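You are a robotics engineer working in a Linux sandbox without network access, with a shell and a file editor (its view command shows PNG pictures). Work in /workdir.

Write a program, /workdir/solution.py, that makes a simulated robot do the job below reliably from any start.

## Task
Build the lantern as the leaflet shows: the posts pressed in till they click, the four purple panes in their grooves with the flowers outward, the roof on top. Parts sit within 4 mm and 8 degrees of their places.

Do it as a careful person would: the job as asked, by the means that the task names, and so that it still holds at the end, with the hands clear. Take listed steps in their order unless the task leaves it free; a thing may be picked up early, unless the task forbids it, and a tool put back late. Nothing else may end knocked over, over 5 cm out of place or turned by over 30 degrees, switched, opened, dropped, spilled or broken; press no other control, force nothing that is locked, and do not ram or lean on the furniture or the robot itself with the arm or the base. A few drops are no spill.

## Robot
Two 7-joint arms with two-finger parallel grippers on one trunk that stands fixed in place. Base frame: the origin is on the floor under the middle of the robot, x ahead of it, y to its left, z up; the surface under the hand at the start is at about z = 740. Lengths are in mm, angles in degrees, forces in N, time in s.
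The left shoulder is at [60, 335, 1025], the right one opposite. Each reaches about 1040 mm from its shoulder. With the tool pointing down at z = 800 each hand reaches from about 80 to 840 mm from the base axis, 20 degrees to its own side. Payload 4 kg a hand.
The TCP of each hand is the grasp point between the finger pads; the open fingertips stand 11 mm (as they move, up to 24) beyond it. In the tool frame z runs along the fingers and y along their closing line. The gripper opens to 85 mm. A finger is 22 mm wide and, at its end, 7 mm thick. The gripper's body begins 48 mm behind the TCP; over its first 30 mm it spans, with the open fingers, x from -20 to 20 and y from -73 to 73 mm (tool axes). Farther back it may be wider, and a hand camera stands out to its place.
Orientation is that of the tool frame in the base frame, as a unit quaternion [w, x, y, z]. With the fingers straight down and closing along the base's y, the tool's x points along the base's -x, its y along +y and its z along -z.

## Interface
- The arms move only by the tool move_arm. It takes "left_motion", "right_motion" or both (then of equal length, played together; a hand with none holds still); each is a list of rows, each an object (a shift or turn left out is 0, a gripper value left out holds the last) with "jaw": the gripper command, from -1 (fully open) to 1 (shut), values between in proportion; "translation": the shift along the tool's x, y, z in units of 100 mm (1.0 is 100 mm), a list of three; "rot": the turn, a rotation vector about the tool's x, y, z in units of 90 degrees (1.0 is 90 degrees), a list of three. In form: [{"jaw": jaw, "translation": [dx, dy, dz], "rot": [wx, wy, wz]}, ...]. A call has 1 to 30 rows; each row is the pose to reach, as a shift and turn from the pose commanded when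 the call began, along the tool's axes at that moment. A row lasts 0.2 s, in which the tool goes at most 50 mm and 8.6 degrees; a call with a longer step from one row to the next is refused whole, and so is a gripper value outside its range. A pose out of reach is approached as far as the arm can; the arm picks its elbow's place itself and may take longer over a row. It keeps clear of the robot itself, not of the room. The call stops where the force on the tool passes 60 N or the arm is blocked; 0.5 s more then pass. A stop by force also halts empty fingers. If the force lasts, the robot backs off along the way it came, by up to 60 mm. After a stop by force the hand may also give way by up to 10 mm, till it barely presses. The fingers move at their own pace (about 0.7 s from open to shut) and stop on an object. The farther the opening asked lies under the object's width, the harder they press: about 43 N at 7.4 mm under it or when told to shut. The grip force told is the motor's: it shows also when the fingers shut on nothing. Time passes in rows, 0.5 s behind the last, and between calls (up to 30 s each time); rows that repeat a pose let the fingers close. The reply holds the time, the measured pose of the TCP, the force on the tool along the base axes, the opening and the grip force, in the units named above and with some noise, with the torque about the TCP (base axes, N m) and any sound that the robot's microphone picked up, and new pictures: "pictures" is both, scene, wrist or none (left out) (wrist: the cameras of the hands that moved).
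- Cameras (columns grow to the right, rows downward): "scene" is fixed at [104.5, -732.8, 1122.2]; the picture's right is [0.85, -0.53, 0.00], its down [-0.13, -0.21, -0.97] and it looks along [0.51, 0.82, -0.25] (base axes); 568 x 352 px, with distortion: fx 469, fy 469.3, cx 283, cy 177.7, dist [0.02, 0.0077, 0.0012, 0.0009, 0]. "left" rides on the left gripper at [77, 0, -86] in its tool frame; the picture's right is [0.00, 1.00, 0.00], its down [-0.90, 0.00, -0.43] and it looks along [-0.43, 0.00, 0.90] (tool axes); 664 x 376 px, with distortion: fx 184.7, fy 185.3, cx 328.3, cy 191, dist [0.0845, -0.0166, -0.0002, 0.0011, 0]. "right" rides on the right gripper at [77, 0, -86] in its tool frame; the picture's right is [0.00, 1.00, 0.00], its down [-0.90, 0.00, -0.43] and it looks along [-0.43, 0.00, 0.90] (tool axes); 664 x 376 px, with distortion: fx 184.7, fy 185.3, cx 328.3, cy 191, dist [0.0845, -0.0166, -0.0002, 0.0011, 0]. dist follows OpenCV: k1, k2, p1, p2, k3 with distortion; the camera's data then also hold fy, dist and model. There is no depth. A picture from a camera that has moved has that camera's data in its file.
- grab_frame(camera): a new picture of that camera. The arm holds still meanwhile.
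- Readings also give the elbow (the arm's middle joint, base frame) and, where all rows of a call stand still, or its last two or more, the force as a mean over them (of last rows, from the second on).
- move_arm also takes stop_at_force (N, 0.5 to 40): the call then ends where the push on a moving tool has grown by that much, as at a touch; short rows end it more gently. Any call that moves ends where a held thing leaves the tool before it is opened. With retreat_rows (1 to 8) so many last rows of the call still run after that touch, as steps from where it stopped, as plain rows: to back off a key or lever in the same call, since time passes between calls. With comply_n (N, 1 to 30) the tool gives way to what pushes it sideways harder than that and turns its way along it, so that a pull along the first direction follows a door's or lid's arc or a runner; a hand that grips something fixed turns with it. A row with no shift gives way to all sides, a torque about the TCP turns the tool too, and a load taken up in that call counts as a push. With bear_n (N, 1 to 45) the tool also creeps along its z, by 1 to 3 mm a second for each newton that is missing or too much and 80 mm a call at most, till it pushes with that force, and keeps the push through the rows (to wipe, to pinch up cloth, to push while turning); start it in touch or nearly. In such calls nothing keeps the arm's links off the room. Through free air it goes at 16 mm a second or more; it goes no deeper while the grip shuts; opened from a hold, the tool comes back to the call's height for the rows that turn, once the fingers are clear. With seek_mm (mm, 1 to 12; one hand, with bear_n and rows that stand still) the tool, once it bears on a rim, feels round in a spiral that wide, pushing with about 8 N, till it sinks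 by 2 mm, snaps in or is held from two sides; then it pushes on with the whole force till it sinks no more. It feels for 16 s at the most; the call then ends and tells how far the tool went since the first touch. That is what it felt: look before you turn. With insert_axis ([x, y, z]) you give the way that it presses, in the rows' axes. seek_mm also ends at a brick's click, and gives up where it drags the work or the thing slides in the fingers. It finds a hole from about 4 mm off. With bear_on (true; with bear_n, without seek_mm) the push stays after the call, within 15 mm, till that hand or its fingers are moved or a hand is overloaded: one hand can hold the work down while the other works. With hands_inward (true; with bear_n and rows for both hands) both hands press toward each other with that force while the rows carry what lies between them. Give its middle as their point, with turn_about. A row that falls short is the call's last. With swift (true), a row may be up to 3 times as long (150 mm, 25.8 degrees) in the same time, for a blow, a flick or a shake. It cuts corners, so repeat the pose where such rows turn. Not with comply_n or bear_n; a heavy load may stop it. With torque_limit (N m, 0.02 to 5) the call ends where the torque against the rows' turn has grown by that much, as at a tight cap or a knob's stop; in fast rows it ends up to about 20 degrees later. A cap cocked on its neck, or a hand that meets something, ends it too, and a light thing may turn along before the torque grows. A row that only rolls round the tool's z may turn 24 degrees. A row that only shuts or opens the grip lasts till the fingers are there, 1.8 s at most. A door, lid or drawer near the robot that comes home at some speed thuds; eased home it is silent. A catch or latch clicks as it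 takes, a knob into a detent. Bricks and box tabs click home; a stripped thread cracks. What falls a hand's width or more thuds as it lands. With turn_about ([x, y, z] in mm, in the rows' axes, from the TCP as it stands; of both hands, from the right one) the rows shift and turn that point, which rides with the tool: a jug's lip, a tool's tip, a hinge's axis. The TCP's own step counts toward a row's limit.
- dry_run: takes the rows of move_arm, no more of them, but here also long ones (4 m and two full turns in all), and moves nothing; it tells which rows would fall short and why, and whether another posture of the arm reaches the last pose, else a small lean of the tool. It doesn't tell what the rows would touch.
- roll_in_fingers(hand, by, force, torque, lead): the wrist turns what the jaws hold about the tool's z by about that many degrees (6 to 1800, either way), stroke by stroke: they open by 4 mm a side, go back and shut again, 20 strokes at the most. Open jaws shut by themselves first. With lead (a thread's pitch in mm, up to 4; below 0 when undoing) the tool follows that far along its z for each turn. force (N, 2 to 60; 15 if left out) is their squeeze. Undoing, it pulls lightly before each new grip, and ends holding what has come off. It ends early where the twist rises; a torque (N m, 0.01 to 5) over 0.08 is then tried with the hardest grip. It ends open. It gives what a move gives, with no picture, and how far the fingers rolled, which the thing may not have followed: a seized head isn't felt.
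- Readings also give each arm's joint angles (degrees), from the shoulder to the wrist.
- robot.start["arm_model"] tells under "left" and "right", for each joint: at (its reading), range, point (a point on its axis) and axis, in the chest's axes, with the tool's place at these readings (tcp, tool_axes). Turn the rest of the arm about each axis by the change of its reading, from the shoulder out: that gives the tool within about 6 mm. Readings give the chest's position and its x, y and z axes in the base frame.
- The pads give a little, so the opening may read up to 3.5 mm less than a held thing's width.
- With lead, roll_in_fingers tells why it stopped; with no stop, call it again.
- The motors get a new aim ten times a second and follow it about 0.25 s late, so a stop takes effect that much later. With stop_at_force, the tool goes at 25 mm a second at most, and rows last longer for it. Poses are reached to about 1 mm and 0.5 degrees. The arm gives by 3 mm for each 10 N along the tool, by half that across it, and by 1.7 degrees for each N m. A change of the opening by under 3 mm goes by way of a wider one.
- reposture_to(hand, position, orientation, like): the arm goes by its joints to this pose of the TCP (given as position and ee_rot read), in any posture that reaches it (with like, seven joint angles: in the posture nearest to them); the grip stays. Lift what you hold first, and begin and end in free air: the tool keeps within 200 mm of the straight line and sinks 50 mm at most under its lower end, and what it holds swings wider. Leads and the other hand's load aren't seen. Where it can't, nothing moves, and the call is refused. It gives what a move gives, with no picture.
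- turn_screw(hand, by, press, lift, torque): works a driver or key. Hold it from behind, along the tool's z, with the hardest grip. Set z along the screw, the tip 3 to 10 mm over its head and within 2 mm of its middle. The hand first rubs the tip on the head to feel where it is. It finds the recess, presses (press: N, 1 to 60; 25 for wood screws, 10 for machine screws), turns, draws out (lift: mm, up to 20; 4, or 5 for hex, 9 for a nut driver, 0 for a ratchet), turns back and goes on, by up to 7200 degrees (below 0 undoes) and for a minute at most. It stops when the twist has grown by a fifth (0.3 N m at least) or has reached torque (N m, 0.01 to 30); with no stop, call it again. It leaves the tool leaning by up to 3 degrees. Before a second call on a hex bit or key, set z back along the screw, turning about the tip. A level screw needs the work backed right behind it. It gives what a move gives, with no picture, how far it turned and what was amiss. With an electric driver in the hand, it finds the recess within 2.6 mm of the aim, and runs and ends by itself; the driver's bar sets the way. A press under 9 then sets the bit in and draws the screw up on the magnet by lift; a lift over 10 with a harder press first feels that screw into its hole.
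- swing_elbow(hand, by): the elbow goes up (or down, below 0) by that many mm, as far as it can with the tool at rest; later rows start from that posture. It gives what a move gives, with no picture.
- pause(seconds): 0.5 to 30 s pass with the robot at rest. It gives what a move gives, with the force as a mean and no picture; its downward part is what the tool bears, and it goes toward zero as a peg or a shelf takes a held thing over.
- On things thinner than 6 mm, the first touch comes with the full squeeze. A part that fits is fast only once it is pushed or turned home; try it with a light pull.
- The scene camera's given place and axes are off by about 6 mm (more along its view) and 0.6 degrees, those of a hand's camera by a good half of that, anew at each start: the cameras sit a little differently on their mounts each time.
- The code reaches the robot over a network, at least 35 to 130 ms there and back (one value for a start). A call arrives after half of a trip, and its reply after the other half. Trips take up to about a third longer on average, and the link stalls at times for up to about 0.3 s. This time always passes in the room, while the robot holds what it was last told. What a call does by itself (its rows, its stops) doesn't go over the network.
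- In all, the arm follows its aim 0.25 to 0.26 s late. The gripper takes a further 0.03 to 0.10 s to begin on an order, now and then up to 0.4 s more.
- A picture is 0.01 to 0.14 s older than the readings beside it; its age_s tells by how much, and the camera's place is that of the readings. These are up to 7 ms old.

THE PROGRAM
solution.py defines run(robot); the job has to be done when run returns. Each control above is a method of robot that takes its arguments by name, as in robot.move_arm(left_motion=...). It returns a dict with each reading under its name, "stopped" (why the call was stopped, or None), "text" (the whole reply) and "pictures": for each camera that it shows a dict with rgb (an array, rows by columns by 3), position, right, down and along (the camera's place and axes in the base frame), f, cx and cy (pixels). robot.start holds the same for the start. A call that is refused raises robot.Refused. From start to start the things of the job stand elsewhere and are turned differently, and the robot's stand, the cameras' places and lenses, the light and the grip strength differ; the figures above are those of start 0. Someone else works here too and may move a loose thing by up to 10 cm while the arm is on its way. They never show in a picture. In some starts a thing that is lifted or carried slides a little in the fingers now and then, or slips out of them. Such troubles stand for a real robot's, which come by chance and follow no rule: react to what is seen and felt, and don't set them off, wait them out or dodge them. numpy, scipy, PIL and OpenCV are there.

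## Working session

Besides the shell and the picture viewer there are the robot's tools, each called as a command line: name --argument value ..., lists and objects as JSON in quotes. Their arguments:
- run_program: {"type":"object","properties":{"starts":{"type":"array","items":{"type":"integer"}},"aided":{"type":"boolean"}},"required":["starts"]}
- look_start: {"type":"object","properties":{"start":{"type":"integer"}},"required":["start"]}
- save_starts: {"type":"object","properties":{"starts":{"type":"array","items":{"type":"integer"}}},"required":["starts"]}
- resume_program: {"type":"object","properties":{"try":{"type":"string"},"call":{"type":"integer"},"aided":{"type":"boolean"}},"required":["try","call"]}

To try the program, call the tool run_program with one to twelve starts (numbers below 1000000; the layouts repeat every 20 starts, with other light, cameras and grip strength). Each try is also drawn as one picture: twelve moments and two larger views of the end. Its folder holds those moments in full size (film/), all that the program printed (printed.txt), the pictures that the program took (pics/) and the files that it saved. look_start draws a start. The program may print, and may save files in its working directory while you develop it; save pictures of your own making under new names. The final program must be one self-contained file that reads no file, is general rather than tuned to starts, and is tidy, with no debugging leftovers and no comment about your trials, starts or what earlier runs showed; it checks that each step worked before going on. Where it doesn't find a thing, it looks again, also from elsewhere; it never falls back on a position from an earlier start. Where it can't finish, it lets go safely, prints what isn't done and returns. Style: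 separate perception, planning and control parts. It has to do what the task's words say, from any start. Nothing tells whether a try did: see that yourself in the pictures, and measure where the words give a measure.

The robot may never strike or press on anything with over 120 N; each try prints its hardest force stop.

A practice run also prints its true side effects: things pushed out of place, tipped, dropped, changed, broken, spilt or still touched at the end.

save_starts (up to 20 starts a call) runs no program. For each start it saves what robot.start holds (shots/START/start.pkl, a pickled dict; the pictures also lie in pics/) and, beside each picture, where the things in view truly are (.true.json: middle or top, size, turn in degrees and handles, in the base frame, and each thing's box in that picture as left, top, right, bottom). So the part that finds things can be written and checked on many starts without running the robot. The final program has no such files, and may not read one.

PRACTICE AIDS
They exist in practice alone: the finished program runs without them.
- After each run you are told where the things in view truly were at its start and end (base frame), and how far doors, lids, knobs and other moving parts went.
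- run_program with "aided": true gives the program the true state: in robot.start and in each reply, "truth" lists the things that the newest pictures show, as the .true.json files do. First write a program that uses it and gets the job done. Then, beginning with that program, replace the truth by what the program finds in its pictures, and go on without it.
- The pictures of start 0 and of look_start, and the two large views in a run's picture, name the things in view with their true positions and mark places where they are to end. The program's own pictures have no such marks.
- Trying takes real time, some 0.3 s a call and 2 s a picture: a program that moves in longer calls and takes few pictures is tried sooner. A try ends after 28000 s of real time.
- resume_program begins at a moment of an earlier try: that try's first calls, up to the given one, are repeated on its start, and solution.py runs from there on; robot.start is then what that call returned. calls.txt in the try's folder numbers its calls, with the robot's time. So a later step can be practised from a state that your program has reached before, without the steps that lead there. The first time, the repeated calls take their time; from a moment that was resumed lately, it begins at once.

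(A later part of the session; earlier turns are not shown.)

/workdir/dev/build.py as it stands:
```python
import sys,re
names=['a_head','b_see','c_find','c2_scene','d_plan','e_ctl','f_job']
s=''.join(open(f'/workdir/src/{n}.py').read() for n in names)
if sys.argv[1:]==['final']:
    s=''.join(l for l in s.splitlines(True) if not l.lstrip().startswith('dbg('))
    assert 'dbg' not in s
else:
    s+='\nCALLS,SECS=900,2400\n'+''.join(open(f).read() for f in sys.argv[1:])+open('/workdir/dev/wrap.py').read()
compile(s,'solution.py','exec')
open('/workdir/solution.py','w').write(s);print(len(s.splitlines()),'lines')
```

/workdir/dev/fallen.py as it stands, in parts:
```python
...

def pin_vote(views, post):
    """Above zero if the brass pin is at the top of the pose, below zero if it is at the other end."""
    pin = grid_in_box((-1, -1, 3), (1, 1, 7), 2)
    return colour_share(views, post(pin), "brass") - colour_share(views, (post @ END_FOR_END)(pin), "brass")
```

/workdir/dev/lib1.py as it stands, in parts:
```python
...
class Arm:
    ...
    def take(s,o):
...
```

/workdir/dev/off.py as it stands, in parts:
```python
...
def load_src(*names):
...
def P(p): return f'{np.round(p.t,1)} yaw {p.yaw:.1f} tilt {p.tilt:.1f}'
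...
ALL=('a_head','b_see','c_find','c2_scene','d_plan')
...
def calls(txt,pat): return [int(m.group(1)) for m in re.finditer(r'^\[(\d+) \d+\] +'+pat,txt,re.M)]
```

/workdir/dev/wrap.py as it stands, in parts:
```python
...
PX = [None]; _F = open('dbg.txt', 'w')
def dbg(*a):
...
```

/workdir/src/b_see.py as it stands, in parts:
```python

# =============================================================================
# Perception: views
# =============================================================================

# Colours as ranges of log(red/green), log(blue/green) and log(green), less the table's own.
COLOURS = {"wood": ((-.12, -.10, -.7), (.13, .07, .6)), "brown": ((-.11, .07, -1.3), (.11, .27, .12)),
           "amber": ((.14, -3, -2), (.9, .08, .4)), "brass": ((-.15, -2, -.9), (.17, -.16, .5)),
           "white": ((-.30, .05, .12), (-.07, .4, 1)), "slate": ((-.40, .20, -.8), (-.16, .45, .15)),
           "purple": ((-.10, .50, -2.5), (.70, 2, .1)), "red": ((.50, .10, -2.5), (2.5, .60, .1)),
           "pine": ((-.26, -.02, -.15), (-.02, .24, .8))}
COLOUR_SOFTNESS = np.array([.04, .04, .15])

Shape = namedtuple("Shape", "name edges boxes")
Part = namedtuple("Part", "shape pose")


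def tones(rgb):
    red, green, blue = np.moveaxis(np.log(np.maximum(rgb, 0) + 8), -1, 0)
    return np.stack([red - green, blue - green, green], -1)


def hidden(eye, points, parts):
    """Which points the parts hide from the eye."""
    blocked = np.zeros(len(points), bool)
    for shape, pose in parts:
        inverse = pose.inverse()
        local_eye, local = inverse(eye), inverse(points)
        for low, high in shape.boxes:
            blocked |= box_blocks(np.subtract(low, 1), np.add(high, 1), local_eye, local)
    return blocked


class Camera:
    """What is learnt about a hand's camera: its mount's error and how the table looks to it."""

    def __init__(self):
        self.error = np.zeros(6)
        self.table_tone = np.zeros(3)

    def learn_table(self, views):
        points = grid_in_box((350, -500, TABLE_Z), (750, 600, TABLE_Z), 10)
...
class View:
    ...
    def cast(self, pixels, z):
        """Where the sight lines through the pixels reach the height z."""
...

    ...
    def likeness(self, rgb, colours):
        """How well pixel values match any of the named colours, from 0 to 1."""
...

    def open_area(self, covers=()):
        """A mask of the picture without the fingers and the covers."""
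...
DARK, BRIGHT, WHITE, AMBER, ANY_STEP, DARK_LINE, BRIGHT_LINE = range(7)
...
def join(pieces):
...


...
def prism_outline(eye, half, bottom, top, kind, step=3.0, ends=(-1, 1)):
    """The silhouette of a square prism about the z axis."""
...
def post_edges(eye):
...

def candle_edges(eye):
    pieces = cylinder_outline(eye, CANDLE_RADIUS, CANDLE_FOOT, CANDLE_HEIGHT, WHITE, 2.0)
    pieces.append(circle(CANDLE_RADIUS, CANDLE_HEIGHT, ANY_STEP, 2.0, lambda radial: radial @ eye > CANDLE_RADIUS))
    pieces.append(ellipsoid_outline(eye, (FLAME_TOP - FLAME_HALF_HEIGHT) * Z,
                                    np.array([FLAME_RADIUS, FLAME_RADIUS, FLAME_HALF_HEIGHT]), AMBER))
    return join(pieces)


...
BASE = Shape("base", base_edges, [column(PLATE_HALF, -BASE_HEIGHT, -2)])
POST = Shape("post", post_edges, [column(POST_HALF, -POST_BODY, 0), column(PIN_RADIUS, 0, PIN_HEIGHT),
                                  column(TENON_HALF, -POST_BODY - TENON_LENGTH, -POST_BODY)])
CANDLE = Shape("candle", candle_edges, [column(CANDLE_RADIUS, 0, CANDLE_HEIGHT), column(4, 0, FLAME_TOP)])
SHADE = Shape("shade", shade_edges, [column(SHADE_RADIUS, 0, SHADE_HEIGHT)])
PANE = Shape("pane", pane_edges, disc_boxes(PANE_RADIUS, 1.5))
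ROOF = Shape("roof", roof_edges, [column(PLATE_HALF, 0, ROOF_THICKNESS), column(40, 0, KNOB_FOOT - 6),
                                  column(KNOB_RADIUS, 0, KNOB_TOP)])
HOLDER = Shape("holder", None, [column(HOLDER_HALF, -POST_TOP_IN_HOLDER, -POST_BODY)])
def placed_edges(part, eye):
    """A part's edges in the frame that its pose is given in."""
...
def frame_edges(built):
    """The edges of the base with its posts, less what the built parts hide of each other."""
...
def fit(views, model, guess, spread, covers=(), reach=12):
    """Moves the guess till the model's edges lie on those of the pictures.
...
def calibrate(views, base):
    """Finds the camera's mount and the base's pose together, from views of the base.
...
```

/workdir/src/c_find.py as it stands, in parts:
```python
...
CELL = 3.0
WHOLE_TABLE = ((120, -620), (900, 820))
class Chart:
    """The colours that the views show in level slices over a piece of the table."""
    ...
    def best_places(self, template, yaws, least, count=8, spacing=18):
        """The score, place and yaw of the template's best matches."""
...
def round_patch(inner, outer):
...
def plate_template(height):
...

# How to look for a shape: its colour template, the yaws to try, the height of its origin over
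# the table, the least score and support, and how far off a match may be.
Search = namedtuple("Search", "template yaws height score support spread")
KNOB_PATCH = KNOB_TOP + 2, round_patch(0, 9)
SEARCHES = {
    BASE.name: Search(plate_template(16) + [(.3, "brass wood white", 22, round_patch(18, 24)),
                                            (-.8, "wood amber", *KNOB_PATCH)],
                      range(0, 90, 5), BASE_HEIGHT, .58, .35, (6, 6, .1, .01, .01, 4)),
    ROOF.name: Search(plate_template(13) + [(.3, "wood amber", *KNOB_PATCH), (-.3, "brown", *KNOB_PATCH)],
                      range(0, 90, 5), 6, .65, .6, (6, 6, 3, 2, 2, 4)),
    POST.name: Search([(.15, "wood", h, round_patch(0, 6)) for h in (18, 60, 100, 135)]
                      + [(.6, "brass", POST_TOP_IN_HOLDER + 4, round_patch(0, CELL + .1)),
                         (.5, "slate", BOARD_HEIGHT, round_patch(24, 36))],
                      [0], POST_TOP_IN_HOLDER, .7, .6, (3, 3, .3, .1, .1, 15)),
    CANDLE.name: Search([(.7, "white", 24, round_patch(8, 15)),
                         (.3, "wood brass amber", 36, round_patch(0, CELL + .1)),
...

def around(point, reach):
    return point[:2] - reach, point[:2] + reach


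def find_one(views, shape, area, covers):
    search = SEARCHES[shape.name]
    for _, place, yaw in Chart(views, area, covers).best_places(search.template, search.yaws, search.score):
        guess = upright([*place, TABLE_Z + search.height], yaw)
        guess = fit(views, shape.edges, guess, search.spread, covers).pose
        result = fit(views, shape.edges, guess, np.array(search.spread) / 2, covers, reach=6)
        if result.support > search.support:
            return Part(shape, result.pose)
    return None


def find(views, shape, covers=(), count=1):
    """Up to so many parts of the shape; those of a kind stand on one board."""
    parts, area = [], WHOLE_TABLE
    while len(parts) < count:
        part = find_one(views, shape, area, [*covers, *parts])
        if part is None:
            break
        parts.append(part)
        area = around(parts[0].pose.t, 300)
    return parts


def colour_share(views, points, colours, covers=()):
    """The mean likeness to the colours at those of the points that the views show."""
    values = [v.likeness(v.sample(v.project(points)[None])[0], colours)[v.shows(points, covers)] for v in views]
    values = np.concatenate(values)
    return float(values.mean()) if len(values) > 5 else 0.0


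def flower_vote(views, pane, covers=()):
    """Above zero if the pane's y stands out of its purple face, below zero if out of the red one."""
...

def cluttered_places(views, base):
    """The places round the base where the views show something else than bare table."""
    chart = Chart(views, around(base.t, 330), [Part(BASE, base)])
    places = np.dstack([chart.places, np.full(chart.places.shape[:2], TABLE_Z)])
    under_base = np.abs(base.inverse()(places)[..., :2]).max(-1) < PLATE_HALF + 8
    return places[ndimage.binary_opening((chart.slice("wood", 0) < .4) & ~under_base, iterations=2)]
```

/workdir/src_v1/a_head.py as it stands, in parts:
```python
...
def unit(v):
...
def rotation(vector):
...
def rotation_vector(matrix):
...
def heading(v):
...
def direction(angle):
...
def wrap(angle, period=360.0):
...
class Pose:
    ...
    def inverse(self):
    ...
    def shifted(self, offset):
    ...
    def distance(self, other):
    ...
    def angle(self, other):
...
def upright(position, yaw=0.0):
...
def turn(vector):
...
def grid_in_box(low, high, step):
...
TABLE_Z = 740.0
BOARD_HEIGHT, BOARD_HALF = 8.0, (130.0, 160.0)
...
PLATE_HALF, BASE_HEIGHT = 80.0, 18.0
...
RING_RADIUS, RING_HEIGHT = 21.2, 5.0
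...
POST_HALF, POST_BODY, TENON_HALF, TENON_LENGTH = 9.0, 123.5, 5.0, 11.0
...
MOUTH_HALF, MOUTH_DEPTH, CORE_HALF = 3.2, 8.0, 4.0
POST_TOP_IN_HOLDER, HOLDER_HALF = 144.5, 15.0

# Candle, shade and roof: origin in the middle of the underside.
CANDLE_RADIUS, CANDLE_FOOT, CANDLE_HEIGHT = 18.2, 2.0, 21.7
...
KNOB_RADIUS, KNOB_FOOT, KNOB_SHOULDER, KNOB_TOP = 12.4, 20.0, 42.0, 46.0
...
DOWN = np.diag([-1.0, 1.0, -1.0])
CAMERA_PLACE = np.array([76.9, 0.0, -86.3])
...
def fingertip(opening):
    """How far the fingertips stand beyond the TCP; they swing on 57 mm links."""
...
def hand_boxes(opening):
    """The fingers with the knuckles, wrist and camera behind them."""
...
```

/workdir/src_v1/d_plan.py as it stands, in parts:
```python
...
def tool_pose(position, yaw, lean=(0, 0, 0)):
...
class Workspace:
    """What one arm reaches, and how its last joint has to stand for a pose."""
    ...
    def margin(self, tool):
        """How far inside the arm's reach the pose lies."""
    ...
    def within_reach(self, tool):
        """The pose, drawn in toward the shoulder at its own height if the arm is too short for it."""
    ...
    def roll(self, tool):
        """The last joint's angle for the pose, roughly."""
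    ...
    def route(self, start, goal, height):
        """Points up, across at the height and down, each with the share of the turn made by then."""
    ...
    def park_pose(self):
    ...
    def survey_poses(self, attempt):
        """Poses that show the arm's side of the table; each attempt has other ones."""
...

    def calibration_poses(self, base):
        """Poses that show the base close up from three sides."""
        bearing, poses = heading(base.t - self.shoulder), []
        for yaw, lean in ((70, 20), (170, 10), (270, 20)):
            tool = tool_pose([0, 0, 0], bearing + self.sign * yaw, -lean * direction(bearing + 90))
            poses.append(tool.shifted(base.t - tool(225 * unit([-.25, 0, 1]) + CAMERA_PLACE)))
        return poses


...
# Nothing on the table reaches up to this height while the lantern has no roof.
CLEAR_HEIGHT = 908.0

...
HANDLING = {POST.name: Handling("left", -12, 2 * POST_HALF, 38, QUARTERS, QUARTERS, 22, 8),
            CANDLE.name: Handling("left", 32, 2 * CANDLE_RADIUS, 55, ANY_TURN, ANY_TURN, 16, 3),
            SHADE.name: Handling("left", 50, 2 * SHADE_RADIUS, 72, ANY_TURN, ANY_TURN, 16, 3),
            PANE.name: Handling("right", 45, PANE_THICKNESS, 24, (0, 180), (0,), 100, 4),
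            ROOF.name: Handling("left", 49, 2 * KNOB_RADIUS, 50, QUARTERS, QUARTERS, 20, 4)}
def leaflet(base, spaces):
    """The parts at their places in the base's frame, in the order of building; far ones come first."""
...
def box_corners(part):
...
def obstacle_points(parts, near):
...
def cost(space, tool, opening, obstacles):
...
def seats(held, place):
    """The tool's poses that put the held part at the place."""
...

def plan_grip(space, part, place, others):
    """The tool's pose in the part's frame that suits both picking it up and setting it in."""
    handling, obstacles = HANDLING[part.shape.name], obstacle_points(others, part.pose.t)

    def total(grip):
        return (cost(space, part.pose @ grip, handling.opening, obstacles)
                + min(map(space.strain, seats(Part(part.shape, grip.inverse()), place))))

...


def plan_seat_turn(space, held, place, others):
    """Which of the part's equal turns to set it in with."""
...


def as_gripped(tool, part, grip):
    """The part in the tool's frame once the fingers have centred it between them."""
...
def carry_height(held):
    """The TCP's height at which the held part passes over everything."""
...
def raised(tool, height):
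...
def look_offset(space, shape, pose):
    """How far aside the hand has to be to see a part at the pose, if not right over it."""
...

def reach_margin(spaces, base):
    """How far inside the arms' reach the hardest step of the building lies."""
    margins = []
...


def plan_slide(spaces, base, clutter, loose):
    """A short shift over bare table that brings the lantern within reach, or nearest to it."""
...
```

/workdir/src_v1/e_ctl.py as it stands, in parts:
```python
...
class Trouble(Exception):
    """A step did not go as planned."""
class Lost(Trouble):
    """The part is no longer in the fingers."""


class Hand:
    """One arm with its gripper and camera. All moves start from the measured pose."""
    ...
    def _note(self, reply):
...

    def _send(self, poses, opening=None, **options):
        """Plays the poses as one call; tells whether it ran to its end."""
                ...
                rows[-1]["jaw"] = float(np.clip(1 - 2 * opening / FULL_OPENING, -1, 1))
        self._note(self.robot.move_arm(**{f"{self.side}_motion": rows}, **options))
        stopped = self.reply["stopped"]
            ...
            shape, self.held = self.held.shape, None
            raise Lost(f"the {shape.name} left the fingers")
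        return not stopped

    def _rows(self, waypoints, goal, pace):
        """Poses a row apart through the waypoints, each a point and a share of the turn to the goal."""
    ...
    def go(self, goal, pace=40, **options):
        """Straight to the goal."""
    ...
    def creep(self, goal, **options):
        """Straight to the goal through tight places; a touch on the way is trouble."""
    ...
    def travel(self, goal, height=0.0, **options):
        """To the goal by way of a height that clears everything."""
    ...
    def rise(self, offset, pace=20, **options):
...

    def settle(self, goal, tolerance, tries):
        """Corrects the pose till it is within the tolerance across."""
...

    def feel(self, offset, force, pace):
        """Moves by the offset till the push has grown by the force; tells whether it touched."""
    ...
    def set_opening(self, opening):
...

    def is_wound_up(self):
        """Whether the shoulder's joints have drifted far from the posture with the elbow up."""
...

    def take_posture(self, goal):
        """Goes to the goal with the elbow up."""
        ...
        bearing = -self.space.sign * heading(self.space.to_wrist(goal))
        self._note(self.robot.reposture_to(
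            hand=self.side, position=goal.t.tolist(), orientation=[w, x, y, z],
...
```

```bash
cd /workdir; python3 - <<'E'
def sub(f,a,b,n=1):
    s=open(f).read();assert s.count(a)>=1,(f,a);open(f,'w').write(s.replace(a,b) if n==0 else s.replace(a,b,n))
def between(f,a,b,new):
    s=open(f).read();i=s.index(a);j=len(s) if b is None else s.index(b,i);open(f,'w').write(s[:i]+new+s[j:])

sub('src/a_head.py','''POST_TOP_IN_HOLDER, HOLDER_HALF = 144.5, 15.0
''','''POST_TOP_IN_HOLDER, HOLDER_HALF = 144.5, 15.0
END_FOR_END = Pose(-POST_BODY * Z, rotation(180 * Y))
''')
sub('src/b_see.py','''def candle_edges(eye):''','''def lying_post_edges(eye):
    """A post seen from its side also shows the edges of its top and of its tenon's end."""
    return join([post_edges(eye), *prism_outline(eye, POST_HALF, -1, 0, ANY_STEP, 2.0, ends=(1,)),
                 *prism_outline(eye, TENON_HALF, -POST_BODY - TENON_LENGTH, -POST_BODY, ANY_STEP, 2.0, ends=(-1,))])


def candle_edges(eye):''')

f='src/c_find.py'
between(f,'# How to look for a shape','SEARCHES = {','''# How to look for a shape: its colour template, the yaws to try, the height of its origin over
# the table, the least score and support, and how far off a match may be.
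Search = namedtuple("Search", "template yaws height score support spread")


def post_search(top, spread):
    template = [(.15, "wood", top - depth, round_patch(0, 6)) for depth in (126, 85, 45, 10)]
    template += [(.6, "brass", top + 4, round_patch(0, CELL + .1)), (.5, "slate", BOARD_HEIGHT, round_patch(24, 36))]
    return Search(template, [0], top, .7, .6, spread)


KNOB_PATCH = KNOB_TOP + 2, round_patch(0, 9)
''')
between(f,'    POST.name: Search(','    CANDLE.name','''    POST.name: post_search(POST_TOP_IN_HOLDER, (3, 3, .3, .1, .1, 15)),
''')
between(f,'def around(point','def colour_share','''def around(point, reach):
    return point[:2] - reach, point[:2] + reach


def find_one(views, shape, search, area, covers):
    """The best match of the search that the shape's edges bear out, or None."""
    masks = [c for c in covers if c.shape is POST or shape is not POST]
    for _, place, yaw in Chart(views, area, masks).best_places(search.template, search.yaws, search.score):
        guess = upright([*place, TABLE_Z + search.height], yaw)
        guess = fit(views, shape.edges, guess, search.spread, covers).pose
        result = fit(views, shape.edges, guess, np.array(search.spread) / 2, covers, reach=6)
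        if result.support > search.support:
            return Part(shape, result.pose)
    return None


def find_all(views, shape, count, covers):
    """Up to so many parts of the shape; those of a kind stand on one board."""
    parts, area = [], WHOLE_TABLE
    while len(parts) < count:
        part = find_one(views, shape, SEARCHES[shape.name], area, [*covers, *parts])
        if part is None:
            break
        parts.append(part)
        area = around(parts[0].pose.t, 300)
    return parts


''')
sub(f,'''def cluttered_places(''','''def pin_vote(views, post):
    """Above zero if the brass pin is at the pose's top, below zero if it is at the other end."""
    pin = grid_in_box((-1, -1, 3), (1, 1, 7), 2)
    return colour_share(views, post(pin), "brass") - colour_share(views, (post @ END_FOR_END)(pin), "brass")


def groove_guesses(view):
    """Poses of lying posts that would explain the picture's thin dark lines on pale wood."""
    filled = cv2.morphologyEx(view.rgb, cv2.MORPH_CLOSE, np.ones((5, 5)))
    depth = 1 - (view.rgb[..., 1] + 8) / (filled[..., 1] + 8)
    marks = depth * view.likeness(filled, "pine wood") * view.open_area() > .1
    lines, guesses = cv2.HoughLinesP(np.uint8(marks), 1, np.pi / 180, 25, minLineLength=25, maxLineGap=4), []
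    for ends in np.reshape([] if lines is None else lines, (-1, 2, 2)):
        a, b = view.cast(ends, TABLE_Z + 26)
        middle = upright((a + b) / 2 - POST_HALF * Z, heading(a - b))
        flanks = [middle(grid_in_box((-35, y, POST_HALF), (35, y, POST_HALF), 7)) for y in (-5, 5)]
        on_table = np.all((middle.t[:2] > WHOLE_TABLE[0]) & (middle.t[:2] < WHOLE_TABLE[1]))
        if (on_table and 80 < np.linalg.norm(a - b) < 150
                and min(colour_share([view], points, "pine wood") for points in flanks) > .6):
            guesses.append(middle @ Pose(POST_BODY / 2 * X, rotation(90 * Y)))
    return guesses


def fit_lying_post(views, guess, covers):
    """The best fit near the guess, either way round; the pin's colour settles close calls."""
    rough = fit(views, lying_post_edges, guess, (9, 6, 8, 3, 7, 5), covers)
    if rough.support < .5:
        return rough
    fits = [fit(views, lying_post_edges, rough.pose @ Pose(shift * Z) @ flip, (3, 3, 3, 2, 3, 6), covers, reach=6)
            for flip in (Pose(), END_FOR_END) for shift in (-9, 0, 9)]
    return max(fits, key=lambda f: f.support + .3 * pin_vote(views, f.pose))


def find_stray(views, shape, covers):
    """A part of the shape that has left its place; a post may lie, lean or stand on anything."""
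    if shape is not POST:
        return find_one(views, shape, SEARCHES[shape.name], WHOLE_TABLE, covers)
    fits = [fit_lying_post(views, guess, covers) for view in views for guess in groove_guesses(view)]
    fits = [f for f in fits if f.support > .68 and sum(len(p.points) > 30 for p in f.probes) > 1]
    dbg('  lying', *[x for f in sorted(fits, key=lambda f: -f.support)[:3] for x in (f.pose, f.support)])
    if fits:
        return Part(POST, max(fits, key=lambda f: f.support).pose)
    searches = (post_search(POST_TOP_IN_HOLDER + rise, (3, 3, 4, 6, 6, 15)) for rise in (0, -10, 10))
    return next(filter(None, (find_one(views, POST, s, WHOLE_TABLE, covers) for s in searches)), None)


def cluttered_places(''')
sub(f,'''    ROOF.name: Search(''','''    "lantern": Search(plate_template(16), range(0, 90, 5), BASE_HEIGHT, .3, .55, (6, 6, .1, .01, .01, 4)),
    ROOF.name: Search(''')

open('src/c2_scene.py','w').write('''

# =============================================================================
# Perception: keeping track
# =============================================================================

def resting(part):
    """The part, set level on the table or a board if it stands so nearly."""
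    shape, pose = part
    if pose.tilt > (6.5 if shape is CANDLE else 3.5):
        return part
    position = pose.t.copy()
    if shape in (CANDLE, SHADE, ROOF):
        floor = TABLE_Z + BOARD_HEIGHT * (position[2] > TABLE_Z + BOARD_HEIGHT / 2)
        position[2] = floor if abs(position[2] - floor) < 2 else position[2]
    return Part(shape, upright(position, pose.yaw))


def measure_held(view, held):
    """Where a part lies in the fingers now, given where it lay; most often it slides straight down."""
    if held.shape is PANE:
        return held
    model, twist = lambda eye: placed_edges(held, eye), float(held.shape is ROOF)
    fits = [fit([view], model, view.tool @ Pose(slide * Z), (.1, .1, 5, .1, .1, .1 + twist)) for slide in (0, 9, 18)]
    sunk = fits[int(np.argmax([f.support - .1 * (k > 0) for k, f in enumerate(fits)]))]
    skewed = fit([view], model, sunk.pose, (4, .2, 5, .3, 6, .3 + 3 * twist))
    dbg('   held', np.array([f.support for f in fits]), skewed.support, *[np.r_[(view.tool.inverse() @ f.pose).t, rotation_vector((view.tool.inverse() @ f.pose).R)] for f in (sunk, skewed)])
    if skewed.support > max(sunk.support + .25, .6):
        return Part(held.shape, view.tool.inverse() @ skewed.pose @ held.pose)
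    change = view.tool.inverse() @ sunk.pose
    if sunk.support > .5 and abs(change.t[2]) > 3:
        return Part(held.shape, change @ held.pose)
    return held


class Scene:
    """What is known of the table: the lantern so far, in its base's frame, and the loose parts.

    Of the loose parts of a shape, the first is the one to use next.
    """

    def __init__(self):
        self.base = None
        self.built = []
        self.loose = []
        self.holders = []

    def lantern(self):
        return [Part(BASE, self.base)] + [Part(shape, self.base @ pose) for shape, pose in self.built]

    def besides(self, part=None):
        return self.lantern() + [p for p in self.loose if p is not part] + self.holders

    def next_loose(self, shape):
        return next((p for p in self.loose if p.shape is shape), None)

    def forget(self, part):
        self.loose = [p for p in self.loose if p is not part]

    def take_stock(self, views, shape, count):
        """Notes the parts of a shape as they are laid out, the nearest to the robot first."""
        found = sorted(find_all(views, shape, count, self.lantern()), key=lambda p: p.pose.t[0])
        self.loose += found
        self.holders += [Part(HOLDER, p.pose) for p in found if shape is POST]
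        dbg('stock', shape.name, *[p.pose for p in found])

    def add_stray(self, views, shape):
        """Notes one more part of the shape; tells whether the views show one."""
        part = find_stray(views, shape, self.besides())
        dbg('stray', shape.name, part and part.pose)
        if part is not None:
            self.loose.insert(0, resting(part))
        return part is not None

    def confirm(self, part, views):
        """The loose part as close views show it; None, and forgotten, if they do not."""
        shape, pose = part
        covers = [c for c in self.besides(part) if c.pose.distance(pose) > 20]
        self.forget(part)
        if shape is POST and pose.tilt > 45:
            pose = fit_lying_post(views, pose, covers).pose
        else:
            pose = fit(views, shape.edges, pose, np.array(SEARCHES[shape.name].spread) * .7, covers).pose
        support = fit(views[-1:], shape.edges, pose, np.full(6, .01), covers, reach=0).support
        dbg('  confirm', shape.name, pose, support, pin_vote(views, pose) if shape is POST else '')
        if support < .55:
            return None
        if shape is PANE and flower_vote(views, pose, covers) < 0:
            pose = pose @ turn(180 * Z)
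        self.loose.insert(0, resting(Part(shape, pose)))
        return self.loose[0]

    def track(self, views, covers=()):
        """Updates the lantern's place; tells whether the views show it near the old one."""
        result = fit(views, frame_edges(self.built), self.base, (4, 4, .01, .01, .01, 3), covers)
        dbg('  track', result.pose, result.support, sum(len(p.points) for p in result.probes))
        if result.support > .55:
            self.base = upright(result.pose.t, result.pose.yaw)
        return result.support > .55

    def find_base(self, views):
        """Looks for the lantern anywhere in the views; tells whether they show it."""
        shape = Shape(BASE.name, frame_edges(self.built), BASE.boxes)
        area = WHOLE_TABLE if self.base is None else around(self.base.t, 260)
        part = find_one(views, shape, SEARCHES["lantern" if self.built else BASE.name], area, [])
        if part is not None:
            yaw = part.pose.yaw if self.base is None else self.base.yaw + wrap(part.pose.yaw - self.base.yaw, 90)
            self.base = upright([*part.pose.t[:2], TABLE_Z + BASE_HEIGHT], yaw)
            dbg('base', self.base)
        return part is not None

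    def inspect(self, views, step):
        """The part that was set in for the step, as the views show it; None if they do not."""
        spread = {PANE.name: (2, .3, 4, .01, .01, .01), CANDLE.name: (2, 2, 2, 1, 1, .01),
                  SHADE.name: (2, 2, 2, 2, 2, .01)}.get(step.shape.name, (2, 2, 2, 2, 2, 2))
        result = fit(views, step.shape.edges, self.base @ step.pose, spread, self.lantern())
        dbg('  inspect', step.shape.name, (self.base @ step.pose).inverse() @ result.pose, result.support, sum(len(p.points) for p in result.probes))
        return Part(step.shape, result.pose) if result.support > .5 else None
''')

f='src/d_plan.py'
between(f,'    def calibration_poses','\n\n# ====','''    def poses_round(self, point, distance):
        """Poses that show the point from three sides, with the camera at about that distance."""
        bearing, poses = heading(point - self.shoulder), []
        for yaw, lean in ((70, 20), (170, 10), (270, 20)):
            tool = tool_pose([0, 0, 0], bearing + self.sign * yaw, -lean * direction(bearing + 90))
            poses.append(self.within_reach(tool.shifted(point - tool(distance * unit([-.25, 0, 1]) + CAMERA_PLACE))))
        return poses
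''')
sub(f,'CLEAR_HEIGHT = 908.0','CLEAR_HEIGHT = 918.0')
between(f,'def plan_grip(','def plan_seat_turn','''def grips_on(part):
    """The tool's poses, in the part's frame, that grip it more or less from above."""
    handling = HANDLING[part.shape.name]
    grips = [upright(handling.grip * Z, a) @ Pose(R=DOWN) for a in handling.grip_turns]
    if part.shape is POST:
        crosswise = turn(90 * Y) @ Pose((5 - fingertip(handling.width)) * Z)
        grips += [upright(-depth * Z, a) @ crosswise @ turn(flip * Z)
                  for a in QUARTERS for flip in (0, 180) for depth in range(62, 111, 8)]
    return [grip for grip in grips if (part.pose @ grip).tilt > 125]


def is_crosswise(held):
    return abs(held.pose.R[2, 2]) < .5


def plan_pick(spaces, part, place, others):
    """The arm, and the tool's pose in the part's frame, that suit both picking the part up and setting it in."""
    handling, obstacles = HANDLING[part.shape.name], obstacle_points(others, part.pose.t)

    def total(choice):
        side, grip = choice
        tool, held = part.pose @ grip, Part(part.shape, grip.inverse())
        if is_crosswise(held):
            later = -grip.t[2] / 30 + 3 * (side == handling.side)
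        else:
            later = min(map(spaces[side].strain, seats(held, place))) + 10 * (side != handling.side)
        return cost(spaces[side], tool, handling.opening, obstacles) + (180 - tool.tilt) / 5 + later

    return min(itertools.product(spaces, grips_on(part)), key=total)


def before(grip, shape):
    """The grip, drawn back along the fingers till they are just clear of the part."""
    return grip @ Pose((box_corners(Part(shape, grip.inverse()))[:, 2].min() - 34) * Z)


def plan_offer(taker, held):
    """The tool's pose that holds a post, gripped crosswise, with its top toward the taker's shoulder."""
    lean = rotation(-45 * taker.sign * X)
    along, fingers = lean @ Z * np.sign(held.pose.R[0, 2]), lean @ Y * taker.sign
    axes = np.column_stack([along, np.cross(fingers, along), fingers])
    return Pose([430, 30 * taker.sign, 1030] - axes @ held.pose.t, axes)


def plan_take(post):
    """The grip on an offered post's top; it closes across the giver's, with the camera ahead."""
    grips = [upright(HANDLING[POST.name].grip * Z, a) @ Pose(R=DOWN) for a in QUARTERS]
    return max(grips, key=lambda grip: (post @ grip).R[0, 0])


''')
sub(f,'''def reach_margin(''','''def roof_look_offset(space, tool):
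    """The shift that takes a held roof out of the camera's sight of the lantern."""
    return min((220 * tool.R[:, 1] * sign for sign in (-1, 1)), key=lambda way: way @ (tool.t - space.shoulder))


def reach_margin(''')

f='src/e_ctl.py'
sub(f,'''    """The part is no longer in the fingers."""
''','''    """A part is not where it should be; it was last known near the place."""

    def __init__(self, message, place):
        super().__init__(message)
        self.place = place
''')
sub(f,'''    def _send(self''','''    def _call(self, control, **arguments):
        try:
            self._note(control(**arguments))
        except self.robot.Refused as refusal:
            raise Trouble(f"the {self.side} arm refused a move: {refusal}") from refusal

    def _send(self''')
sub(f,'''        self._note(self.robot.move_arm(**{f"{self.side}_motion": rows}, **options))''','''        self._call(self.robot.move_arm, **{f"{self.side}_motion": rows}, **options)''')
sub(f,'''left the fingers")''','''left the fingers", self.pose.t)''')
between(f,'        self._note(self.robot.reposture_to(',None,'''        self._call(self.robot.reposture_to, hand=self.side, position=goal.t.tolist(), orientation=[w, x, y, z],
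                   like=[bearing, 5, 0, 100, 0, 75, self.space.roll(goal)])
''')
sub(f,'''    def settle(self''','''    def draw_back(self, distance):
        """Back along the fingers."""
        self.go(self.space.within_reach(self.pose @ Pose(-distance * Z)), 12)

    def settle(self''')

open('src/f_job.py','w').write('''

# =============================================================================
# The job
# =============================================================================

class Job:
    """Builds the lantern part by part; one arm works while the other is parked."""

    ATTEMPTS = 6

    def __init__(self, robot):
        self.hands = {side: Hand(robot, side) for side in ("left", "right")}
        self.spaces = {side: hand.space for side, hand in self.hands.items()}
        self.scene = Scene()
        self.hand = None
        self.picked_from = None
        self.to_do = [POST] * 4 + [CANDLE, SHADE] + [PANE] * 4 + [ROOF]

    def use(self, side):
        if self.hand is not self.hands[side] or self.hand.is_wound_up():
            self.park()
            self.hand = self.hands[side]
            self.hand.take_posture(self.hand.space.park_pose())
        return self.hand

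    def park(self):
        if self.hand:
            self.hand.travel(self.hand.space.park_pose(), 1000)
            self.hand = None

    def carrier(self):
        return next((hand for hand in self.hands.values() if hand.held), None)

    def free_sides(self, point):
        """The sides whose hands are empty, the nearer to the point first."""
        return sorted((side for side, hand in self.hands.items() if not hand.held),
                      key=lambda side: np.linalg.norm(point - self.spaces[side].shoulder))

    # ---- Looking

    def look_from(self, side, poses):
        hand = self.use(side)
        return [hand.travel(pose, picture=True) for pose in poses]

    def sweeps(self, point):
        """Ever more sets of views to search in: round the point first, then of the whole table."""
        point, sides = np.array([*point[:2], TABLE_Z]), self.free_sides(point)
        yield self.look_from(sides[0], self.spaces[sides[0]].poses_round(point, 350))
        for attempt, side in itertools.product(range(2), sides):
            yield self.look_from(side, self.spaces[side].survey_poses(attempt))

    def get_bearings(self, side):
        """Surveys one arm's side, calibrates its camera on the base and notes the parts there."""
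        hand, scene = self.use(side), self.scene
        for attempt in range(4):
            views = self.look_from(side, hand.space.survey_poses(attempt))
            hand.camera.learn_table(views)
            if (scene.base is None or attempt) and not scene.find_base(views):
                continue
            close = [hand.go(pose, picture=True) for pose in hand.space.poses_round(scene.base.t, 225)]
            base, supports = calibrate(views + close, scene.base)
            dbg('calibrated', side, base, hand.camera.error, np.array(supports))
            if len(supports) and min(supports[-len(close):]) > .55:
                scene.base = upright([*base.t[:2], TABLE_Z + BASE_HEIGHT], base.yaw)
                for shape in (POST, CANDLE, SHADE, PANE, ROOF):
                    if HANDLING[shape.name].side == side:
                        scene.take_stock(views, shape, self.to_do.count(shape))
                return views + close
            hand.camera.error = np.zeros(6)
        raise Trouble("the base was not found")

    def search(self, shape, point):
        """Looks for a part whose place is not known, beginning near the point."""
        if not any(self.scene.add_stray(views, shape) for views in self.sweeps(point)):
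            raise Trouble(f"a {shape.name} was not found")

    def confirm(self, part, views):
        seen = self.scene.confirm(part, views)
        if seen is None:
            raise Lost(f"the {part.shape.name} is not where it was", part.pose.t)
        return seen

    def lantern_stayed(self, view):
        """Whether the view shows the lantern about where it was; if not, it is looked for."""
        hand, scene = self.hand, self.scene
        if scene.track([view], [Part(hand.held.shape, view.tool @ hand.held.pose)] if hand.held else []):
            return True
        if not any(scene.find_base(views) for views in self.sweeps(scene.base.t)):
            raise Trouble("the lantern was not found again")
        self.use(hand.side)
        return False

    # ---- Fetching

    def bring_base_near(self, views):
        """Slides the base by its ring if the arms would not reach all its places."""
        scene, clutter = self.scene, cluttered_places(views, self.scene.base)
        for _ in range(3):
            dbg('margin', reach_margin(self.spaces, scene.base))
            if reach_margin(self.spaces, scene.base) > 0:
                return
            shift = plan_slide(self.spaces, scene.base, clutter, scene.loose)
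            dbg('slide', shift)
            if not shift.any():
                return
            hand = self.use(self.free_sides(scene.base.t)[0])
            yaw = heading(scene.base.t - hand.space.shoulder) + 80 * hand.space.sign
            in_ring = lambda height: tool_pose(scene.base.t + (fingertip(0) + height) * Z, yaw)
            if not self.lantern_stayed(hand.travel(in_ring(70), opening=0, picture=True)):
                continue
            hand.creep(in_ring(8))
            if hand.feel(-14 * Z, 3, 1.2) and hand.pose.t[2] < in_ring(RING_HEIGHT / 2).t[2]:
                hand.go(hand.pose.shifted(1.0 * Z))
                start = hand.pose.t
                hand.feel(shift + 7 * unit(shift), 15, 5)
                dbg(' dragged', hand.pose.t - start, hand.force)
                hand.go(hand.pose.shifted(-3 * unit(shift)))
                scene.base = scene.base.shifted((hand.pose.t - start) * (1, 1, 0) - 4 * unit(shift))
            self.lantern_stayed(hand.rise(90, picture=True))

    def approach(self, part, place):
        """Brings a hand close to the part, looking on the way; gives the part as seen and the grip on it."""
        side, grip = plan_pick(self.spaces, part, place, self.scene.besides(part))
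        hand = self.use(side)
        over = lambda tool: hand.space.within_reach(raised(tool, carry_height(None)))
        lookout = over((part.pose @ before(grip, part.shape)).shifted(look_offset(hand.space, *part)))
        views = [hand.travel(lookout, opening=HANDLING[part.shape.name].opening, picture=True)]
        part = self.confirm(part, views)
        for _ in range(3):
            _, grip = plan_pick({side: hand.space}, part, place, self.scene.besides(part))
            ready = part.pose @ before(grip, part.shape)
            hand.travel(over(ready))
            views.append(hand.creep(ready, picture=True))
            if part.shape is not PANE:
                part = self.confirm(part, views)
            if (part.pose @ grip).angle(ready) < 20:
                return part, grip
        raise Trouble(f"the views do not agree on how the {part.shape.name} lies")

    def pick(self, step):
        """Picks up a part for the step."""
        scene = self.scene
        if scene.next_loose(step.shape) is None:
            self.search(step.shape, scene.base.t)
        part, grip = self.approach(scene.next_loose(step.shape), scene.base @ step.pose)
        self.hand.take(part, grip)
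        scene.forget(part)
        self.picked_from = part.pose
        if not self.hand.held:
            raise Lost(f"the fingers missed the {part.shape.name}", part.pose.t)
        self.hand.go(self.hand.space.within_reach(self.hand.pose @ Pose(-25 * Z)), 10)

    def hand_over(self):
        """Passes a post that was picked up lying to the other hand, which takes it by its top."""
        giver, opening = self.hand, HANDLING[POST.name].opening
        taker = self.hands[self.free_sides(giver.pose.t)[0]]
        giver.travel(plan_offer(taker.space, giver.held), 1010)
        post = giver.pose @ giver.held.pose
        grip = plan_take(post)
        try:
            taker.take_posture(taker.space.park_pose())
            views = [taker.go(post @ grip @ Pose(-110 * Z), opening=opening, picture=True),
                     taker.creep(post @ before(grip, POST), picture=True)]
            seen = fit(views, POST.edges, post, (2, 2, 6, 2, 2, 2), [giver.fingers()])
            dbg('  offered', post.inverse() @ seen.pose, seen.support, pin_vote(views, seen.pose))
            if seen.support > .5:
                taker.take(Part(POST, seen.pose), grip)
            if not taker.held:
                raise Trouble("the other hand did not get the post")
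        except Trouble:
            self.withdraw(taker, opening)
            raise
        self.hand = taker
        self.withdraw(giver, opening)

    def withdraw(self, hand, opening):
        hand.set_opening(opening)
        hand.draw_back(70)
        hand.go(hand.space.park_pose())

    # ---- Setting in

    def line_up(self, step):
        """Brings the held part over its place; gives the tool's pose that seats it."""
        hand, scene = self.hand, self.scene
        for _ in range(3):
            place = step.pose @ plan_seat_turn(hand.space, hand.held, scene.base @ step.pose, scene.lantern())
            seat = lambda: scene.base @ place @ hand.held.pose.inverse()
            lookout = raised(seat(), carry_height(hand.held))
            if step.shape is ROOF:
                lookout = lookout.shifted(roof_look_offset(hand.space, lookout))
            view = hand.travel(hand.space.within_reach(lookout), picture=True)
            hand.held = measure_held(view, hand.held)
            if not self.lantern_stayed(view):
                continue
            if step.shape is ROOF:
                hand.travel(hand.space.within_reach(raised(seat(), carry_height(hand.held))))
            view = hand.creep(seat().shifted(HANDLING[step.shape.name].hover * Z), picture=True)
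            hand.held = measure_held(view, hand.held)
            if step.shape is ROOF or self.lantern_stayed(view):
                return seat()
        raise Trouble("the lantern does not stay in sight")

    def lower(self, shape, seat):
        """Lowers the held part by touch; tells whether it went home."""
        hand, handling = self.hand, HANDLING[shape.name]
        above_seat = lambda: hand.pose.t[2] - seat.t[2]
        hand.settle(seat.shifted(handling.hover * Z), .6, 4)
        hand.clicked = False
        touched = shape is PANE and hand.feel(-(above_seat() - 10) * Z, handling.force, 3.4)
        touched = touched or hand.feel(-(above_seat() + 8) * Z, handling.force, 1.4)
        dbg(' felt', touched, hand.pose.t - seat.t, hand.force)
        if shape is POST:
            for force in (12, 18):
                if not hand.clicked and above_seat() < 6:
                    hand.feel(-10 * Z, force, 1.3)
                    dbg(' pushed', hand.pose.t - seat.t, hand.force)
            return hand.clicked
        return touched and above_seat() < (32 if shape is PANE else 3.5)

    def set_in(self, step):
        """Sets the held part in its place and lets go."""
        hand, handling = self.hand, HANDLING[step.shape.name]
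        for dx, dy in ((0, 0), (0, 0), (1.5, 0), (-1.5, 0), (0, 1.5), (0, -1.5)):
            seat = self.line_up(step) @ Pose((dx, dy, 0))
            if self.lower(step.shape, seat):
                hand.set_opening(handling.opening)
                hand.rise(45, 12)
                return
            hand.rise(max(seat.t[2] + handling.hover - hand.pose.t[2], 5), 10)
        raise Trouble(f"the {step.shape.name} does not go in")

    def check(self, step):
        """Counts the part as built if the hand's camera shows it in its place."""
        hand, scene = self.hand, self.scene
        lookout = raised(hand.pose, carry_height(None) + 35 * (step.shape is ROOF))
        lookout = lookout.shifted(90 * (step.shape is PANE) * (scene.base @ step.pose).R[:, 1])
        for aside in (0, 50):
            view = hand.travel(hand.space.within_reach(lookout @ Pose(aside * X)), picture=True)
            if step.shape is not ROOF:
                scene.track([view], [Part(step.shape, scene.base @ step.pose)])
            part, place = scene.inspect([view], step), scene.base @ step.pose
            if part is not None and part.pose.distance(place) < 3.5 and part.pose.angle(place) < 6:
                scene.built.append(step)
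                return
        if part is None:
            raise Lost(f"the {step.shape.name} is not in its place", place.t)
        scene.loose.insert(0, part)
        raise Trouble(f"the {step.shape.name} is not seated")

    # ---- The whole

    def back_off(self, shape):
        """Frees the working hand from where it got stuck and parks it."""
        if self.hand:
            if not self.hand.held:
                self.hand.set_opening(HANDLING[shape.name].opening)
            self.hand.draw_back(25)

    def install(self, step):
        """Gets one part into the lantern, starting anew from wherever an attempt has left it."""
        for attempt in range(self.ATTEMPTS):
            try:
                if self.carrier():
                    self.use(self.carrier().side)
                else:
                    self.pick(step)
                if is_crosswise(self.hand.held):
                    self.hand_over()
                self.set_in(step)
                self.check(step)
                self.to_do.remove(step.shape)
                return
            except Trouble as trouble:
                dbg('TROUBLE', step.shape.name, trouble)
                self.back_off(step.shape)
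                if attempt == self.ATTEMPTS - 1:
                    raise
                if isinstance(trouble, Lost):
                    self.search(step.shape, trouble.place)

    def build(self):
        for hand in self.hands.values():
            hand.take_posture(hand.space.park_pose())
        self.bring_base_near(self.get_bearings("left") + self.get_bearings("right"))
        for step in leaflet(self.scene.base, self.spaces):
            self.install(step)

    def finish(self):
        """Sets down what is still held, about where it came from, and takes the hands clear."""
        if self.carrier():
            hand = self.use(self.carrier().side)
            shape, goal = hand.held.shape, plan_put_back(hand.held, self.picked_from)
            hand.travel(hand.space.within_reach(raised(goal, carry_height(hand.held))))
            hand.feel(goal.t - hand.pose.t - 15 * Z, 3, 3)
            hand.set_opening(HANDLING[shape.name].opening)
        self.park()


def run(robot):
    job = Job(robot)
    for stage in (job.build, job.finish):
        try:
            stage()
        except Trouble as trouble:
            print(f"Stopped: {trouble}.")
    if job.to_do:
        print(f"Not done; not yet in the lantern: {', '.join(shape.name for shape in job.to_do)}.")
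    else:
        print("The lantern is built.")
''')
sub('src/e_ctl.py','''    def is_wound_up(self):''','''    def take(self, part, grip):
        """Moves in to the grip and shuts the fingers; the part is held if they stop at its width."""
        self.creep(part.pose @ grip)
        self.settle(part.pose @ grip, 1.0, 2)
        self.set_opening(0)
        dbg('grip', self.pose, self.opening, self.force)
        if self.grips(part.shape):
            self.held = as_gripped(self.pose, part, grip)

    def fingers(self):
        return Part(Shape("hand", None, hand_boxes(self.opening)), self.pose)

    def is_wound_up(self):''')
sub('src/d_plan.py','''def plan_seat_turn(''','''def plan_put_back(held, origin):
    """The tool's pose that returns a held part; a post that lay, and is now held by its top, is stood there."""
    tool = origin @ held.pose.inverse()
    if tool.tilt > 120:
        return tool
    middle = origin(-POST_BODY / 2 * Z)
    return tool_pose([*middle[:2], TABLE_Z + TENON_LENGTH + POST_BODY - held.pose.t[2] * -1], heading(middle) + 180)


def plan_seat_turn(''')
sub('src/d_plan.py',"- held.pose.t[2] * -1]","+ held.pose.t[2]]")
E
python3 dev/build.py; cat > dev/t17.py <<'E'
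from off import *
import off
load_src(*ALL); from off import *
off.dbg=lambda *a:None
np.set_printoptions(precision=1,suppress=True,linewidth=200)
log=pickle.load(open('/workdir/runs/011_start46/log.pkl','rb'));S={s:Workspace(log[0][2],s) for s in ('left','right')}
for yaw in (0,70,200):
  for y in (100,450):
    part=Part(POST,upright([450,y,749],yaw)@turn(92*Y));t0=time.time()
    side,g=plan_pick(S,part,upright([500,0,881]),[Part(BASE,upright([500,-60,758]))]);tool=part.pose@g
    held=as_gripped(tool,part,g);T=S['left' if side=='right' else 'right'];o=plan_offer(T,held);post=o@held.pose;tk=post@plan_take(post)
    print(side,P(tool),'| before',(part.pose@before(g,POST)).t,'| offer',P(o),round(S[side].roll(o)),round(S[side].margin(o)),'| post',post.t,post.R[:,2],'| take',P(tk),round(T.roll(tk)),round(T.margin(tk)),round(time.time()-t0,1))
for sh in (POST,CANDLE,SHADE,PANE,ROOF):
    g=grips_on(Part(sh,Pose()))[0];print(sh.name,before(g,sh).t,len(grips_on(Part(sh,Pose()))))
E
cd dev; timeout 100 python3 t17.py
```

```text
1709 lines
right [388.7 100.  770.3] yaw 180.0 tilt 178.0 | before [389.5 100.  794.1] | offer [430.  -27.4 999.7] yaw -90.0 tilt 135.0 -103 178 | post [ 430.   30. 1030.] [0.  0.7 0.7] | take [ 430.    21.5 1021.5] yaw -0.0 tilt 135.0 -14 188 0.1
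left [388.7 450.  770.3] yaw 0.0 tilt 178.0 | before [389.5 450.  794.1] | offer [430.   27.4 999.7] yaw -90.0 tilt 135.0 76 176 | post [ 430.  -30. 1030.] [-0.  -0.7  0.7] | take [ 430.   -21.5 1021.5] yaw -0.0 tilt 135.0 -14 190 0.0
right [429.   42.4 770.3] yaw 70.0 tilt 178.0 | before [429.3  43.2 794.1] | offer [430.  -27.4 999.7] yaw 90.0 tilt 135.0 77 178 | post [ 430.   30. 1030.] [0.  0.7 0.7] | take [ 430.    21.5 1021.5] yaw -0.0 tilt 135.0 -14 188 0.0
left [429.  392.4 770.3] yaw -110.0 tilt 178.0 | before [429.3 393.2 794.1] | offer [430.   27.4 999.7] yaw 90.0 tilt 135.0 -104 176 | post [ 430.  -30. 1030.] [ 0.  -0.7  0.7] | take [ 430.   -21.5 1021.5] yaw -0.0 tilt 135.0 -14 190 0.0
right [507.6 121.  770.3] yaw 20.0 tilt 178.0 | before [506.8 120.7 794.1] | offer [430.  -27.4 999.7] yaw -90.0 tilt 135.0 -103 178 | post [ 430.   30. 1030.] [0.  0.7 0.7] | take [ 430.    21.5 1021.5] yaw -0.0 tilt 135.0 -14 188 0.0
left [507.6 471.  770.3] yaw 20.0 tilt 178.0 | before [506.8 470.7 794.1] | offer [430.   27.4 999.7] yaw 90.0 tilt 135.0 -104 176 | post [ 430.  -30. 1030.] [ 0.  -0.7  0.7] | take [ 430.   -21.5 1021.5] yaw -0.0 tilt 135.0 -14 190 0.0
post [ 0.   0.  42.5] 4
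candle [ 0.   0.  73.6] 24
shade [ 0.  0. 94.] 24
pane [ 0.  0. 94.] 2
roof [ 0.  0. 80.] 4
```

```bash
cd /workdir; cat > dev/ed.py <<'E'
def sub(f,a,b,n=1):
    f='/workdir/src/'+f+'.py';s=open(f).read();assert s.count(a)>=1,(f,a);open(f,'w').write(s.replace(a,b) if n==0 else s.replace(a,b,n))
def between(f,a,b,new):
    f='/workdir/src/'+f+'.py';s=open(f).read();i=s.index(a);j=len(s) if b is None else s.index(b,i);open(f,'w').write(s[:i]+new+s[j:])
E
cd dev; python3 - <<'E'
from ed import *
between('f_job','    def back_off(','    def build(','''    def recover(self, shape, trouble):
        """Frees the working hand from where it got stuck, and looks for the part if that was lost."""
        if self.hand:
            if not self.hand.held:
                self.hand.set_opening(HANDLING[shape.name].opening)
            self.hand.draw_back(25)
        if isinstance(trouble, Lost):
            self.search(shape, trouble.place)

    def install(self, step):
        """Gets one part into the lantern, starting anew from wherever an attempt has left it."""
        trouble = None
        for _ in range(self.ATTEMPTS):
            try:
                if trouble:
                    self.recover(step.shape, trouble)
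                if self.carrier():
                    self.use(self.carrier().side)
                else:
                    self.pick(step)
                if is_crosswise(self.hand.held):
                    self.hand_over()
                self.set_in(step)
                self.check(step)
                self.to_do.remove(step.shape)
                return
            except Trouble as error:
                trouble = error
                dbg('TROUBLE', step.shape.name, trouble)
                print(f"Trouble with a {step.shape.name}: {trouble}.")
        raise trouble

''')
E
cat > job4.py <<'E'

_line_up=Job.line_up;_n=[0,set()]
def _dropping(self,step):
    k=len(self.scene.built);h=self.hand;sc=self.scene
    if k in (0,2) and k not in _n[1]:
        _n[1].add(k);rng=np.random.default_rng(int(PX[0].start['left_position'][0]*10)+k+SEED)
        seat=sc.base@step.pose@plan_seat_turn(h.space,h.held,sc.base@step.pose,sc.lantern())@h.held.pose.inverse()
        goal=h.space.within_reach(raised(seat,carry_height(h.held)))
        rows=h._rows(h.space.route(h.pose,goal,carry_height(h.held)),goal,40)
        n=rng.integers(len(rows)//2,len(rows));h.held=None
        inv=h.pose.inverse();R=[]
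        for j,p in enumerate(rows[:min(n+3,30)]):
            s=inv@p;R.append({'translation':(s.t/100).tolist(),'rot':(rotation_vector(s.R)/90).tolist(),'jaw':1.0 if j<n else .45})
        h._note(h.robot.move_arm(**{h.side+'_motion':R}));dbg('DROP',h.pose)
        raise Lost('dropped on purpose',h.pose.t)
    return _line_up(self,step)
Job.line_up=_dropping;SEED=0
_leaflet=leaflet
leaflet=lambda b,s:_leaflet(b,s)[:4] if sys._getframe(1).f_code.co_name=='build' else _leaflet(b,s)
import sys
E
cd ..; python3 dev/build.py dev/job4.py
```

```text
1732 lines
```

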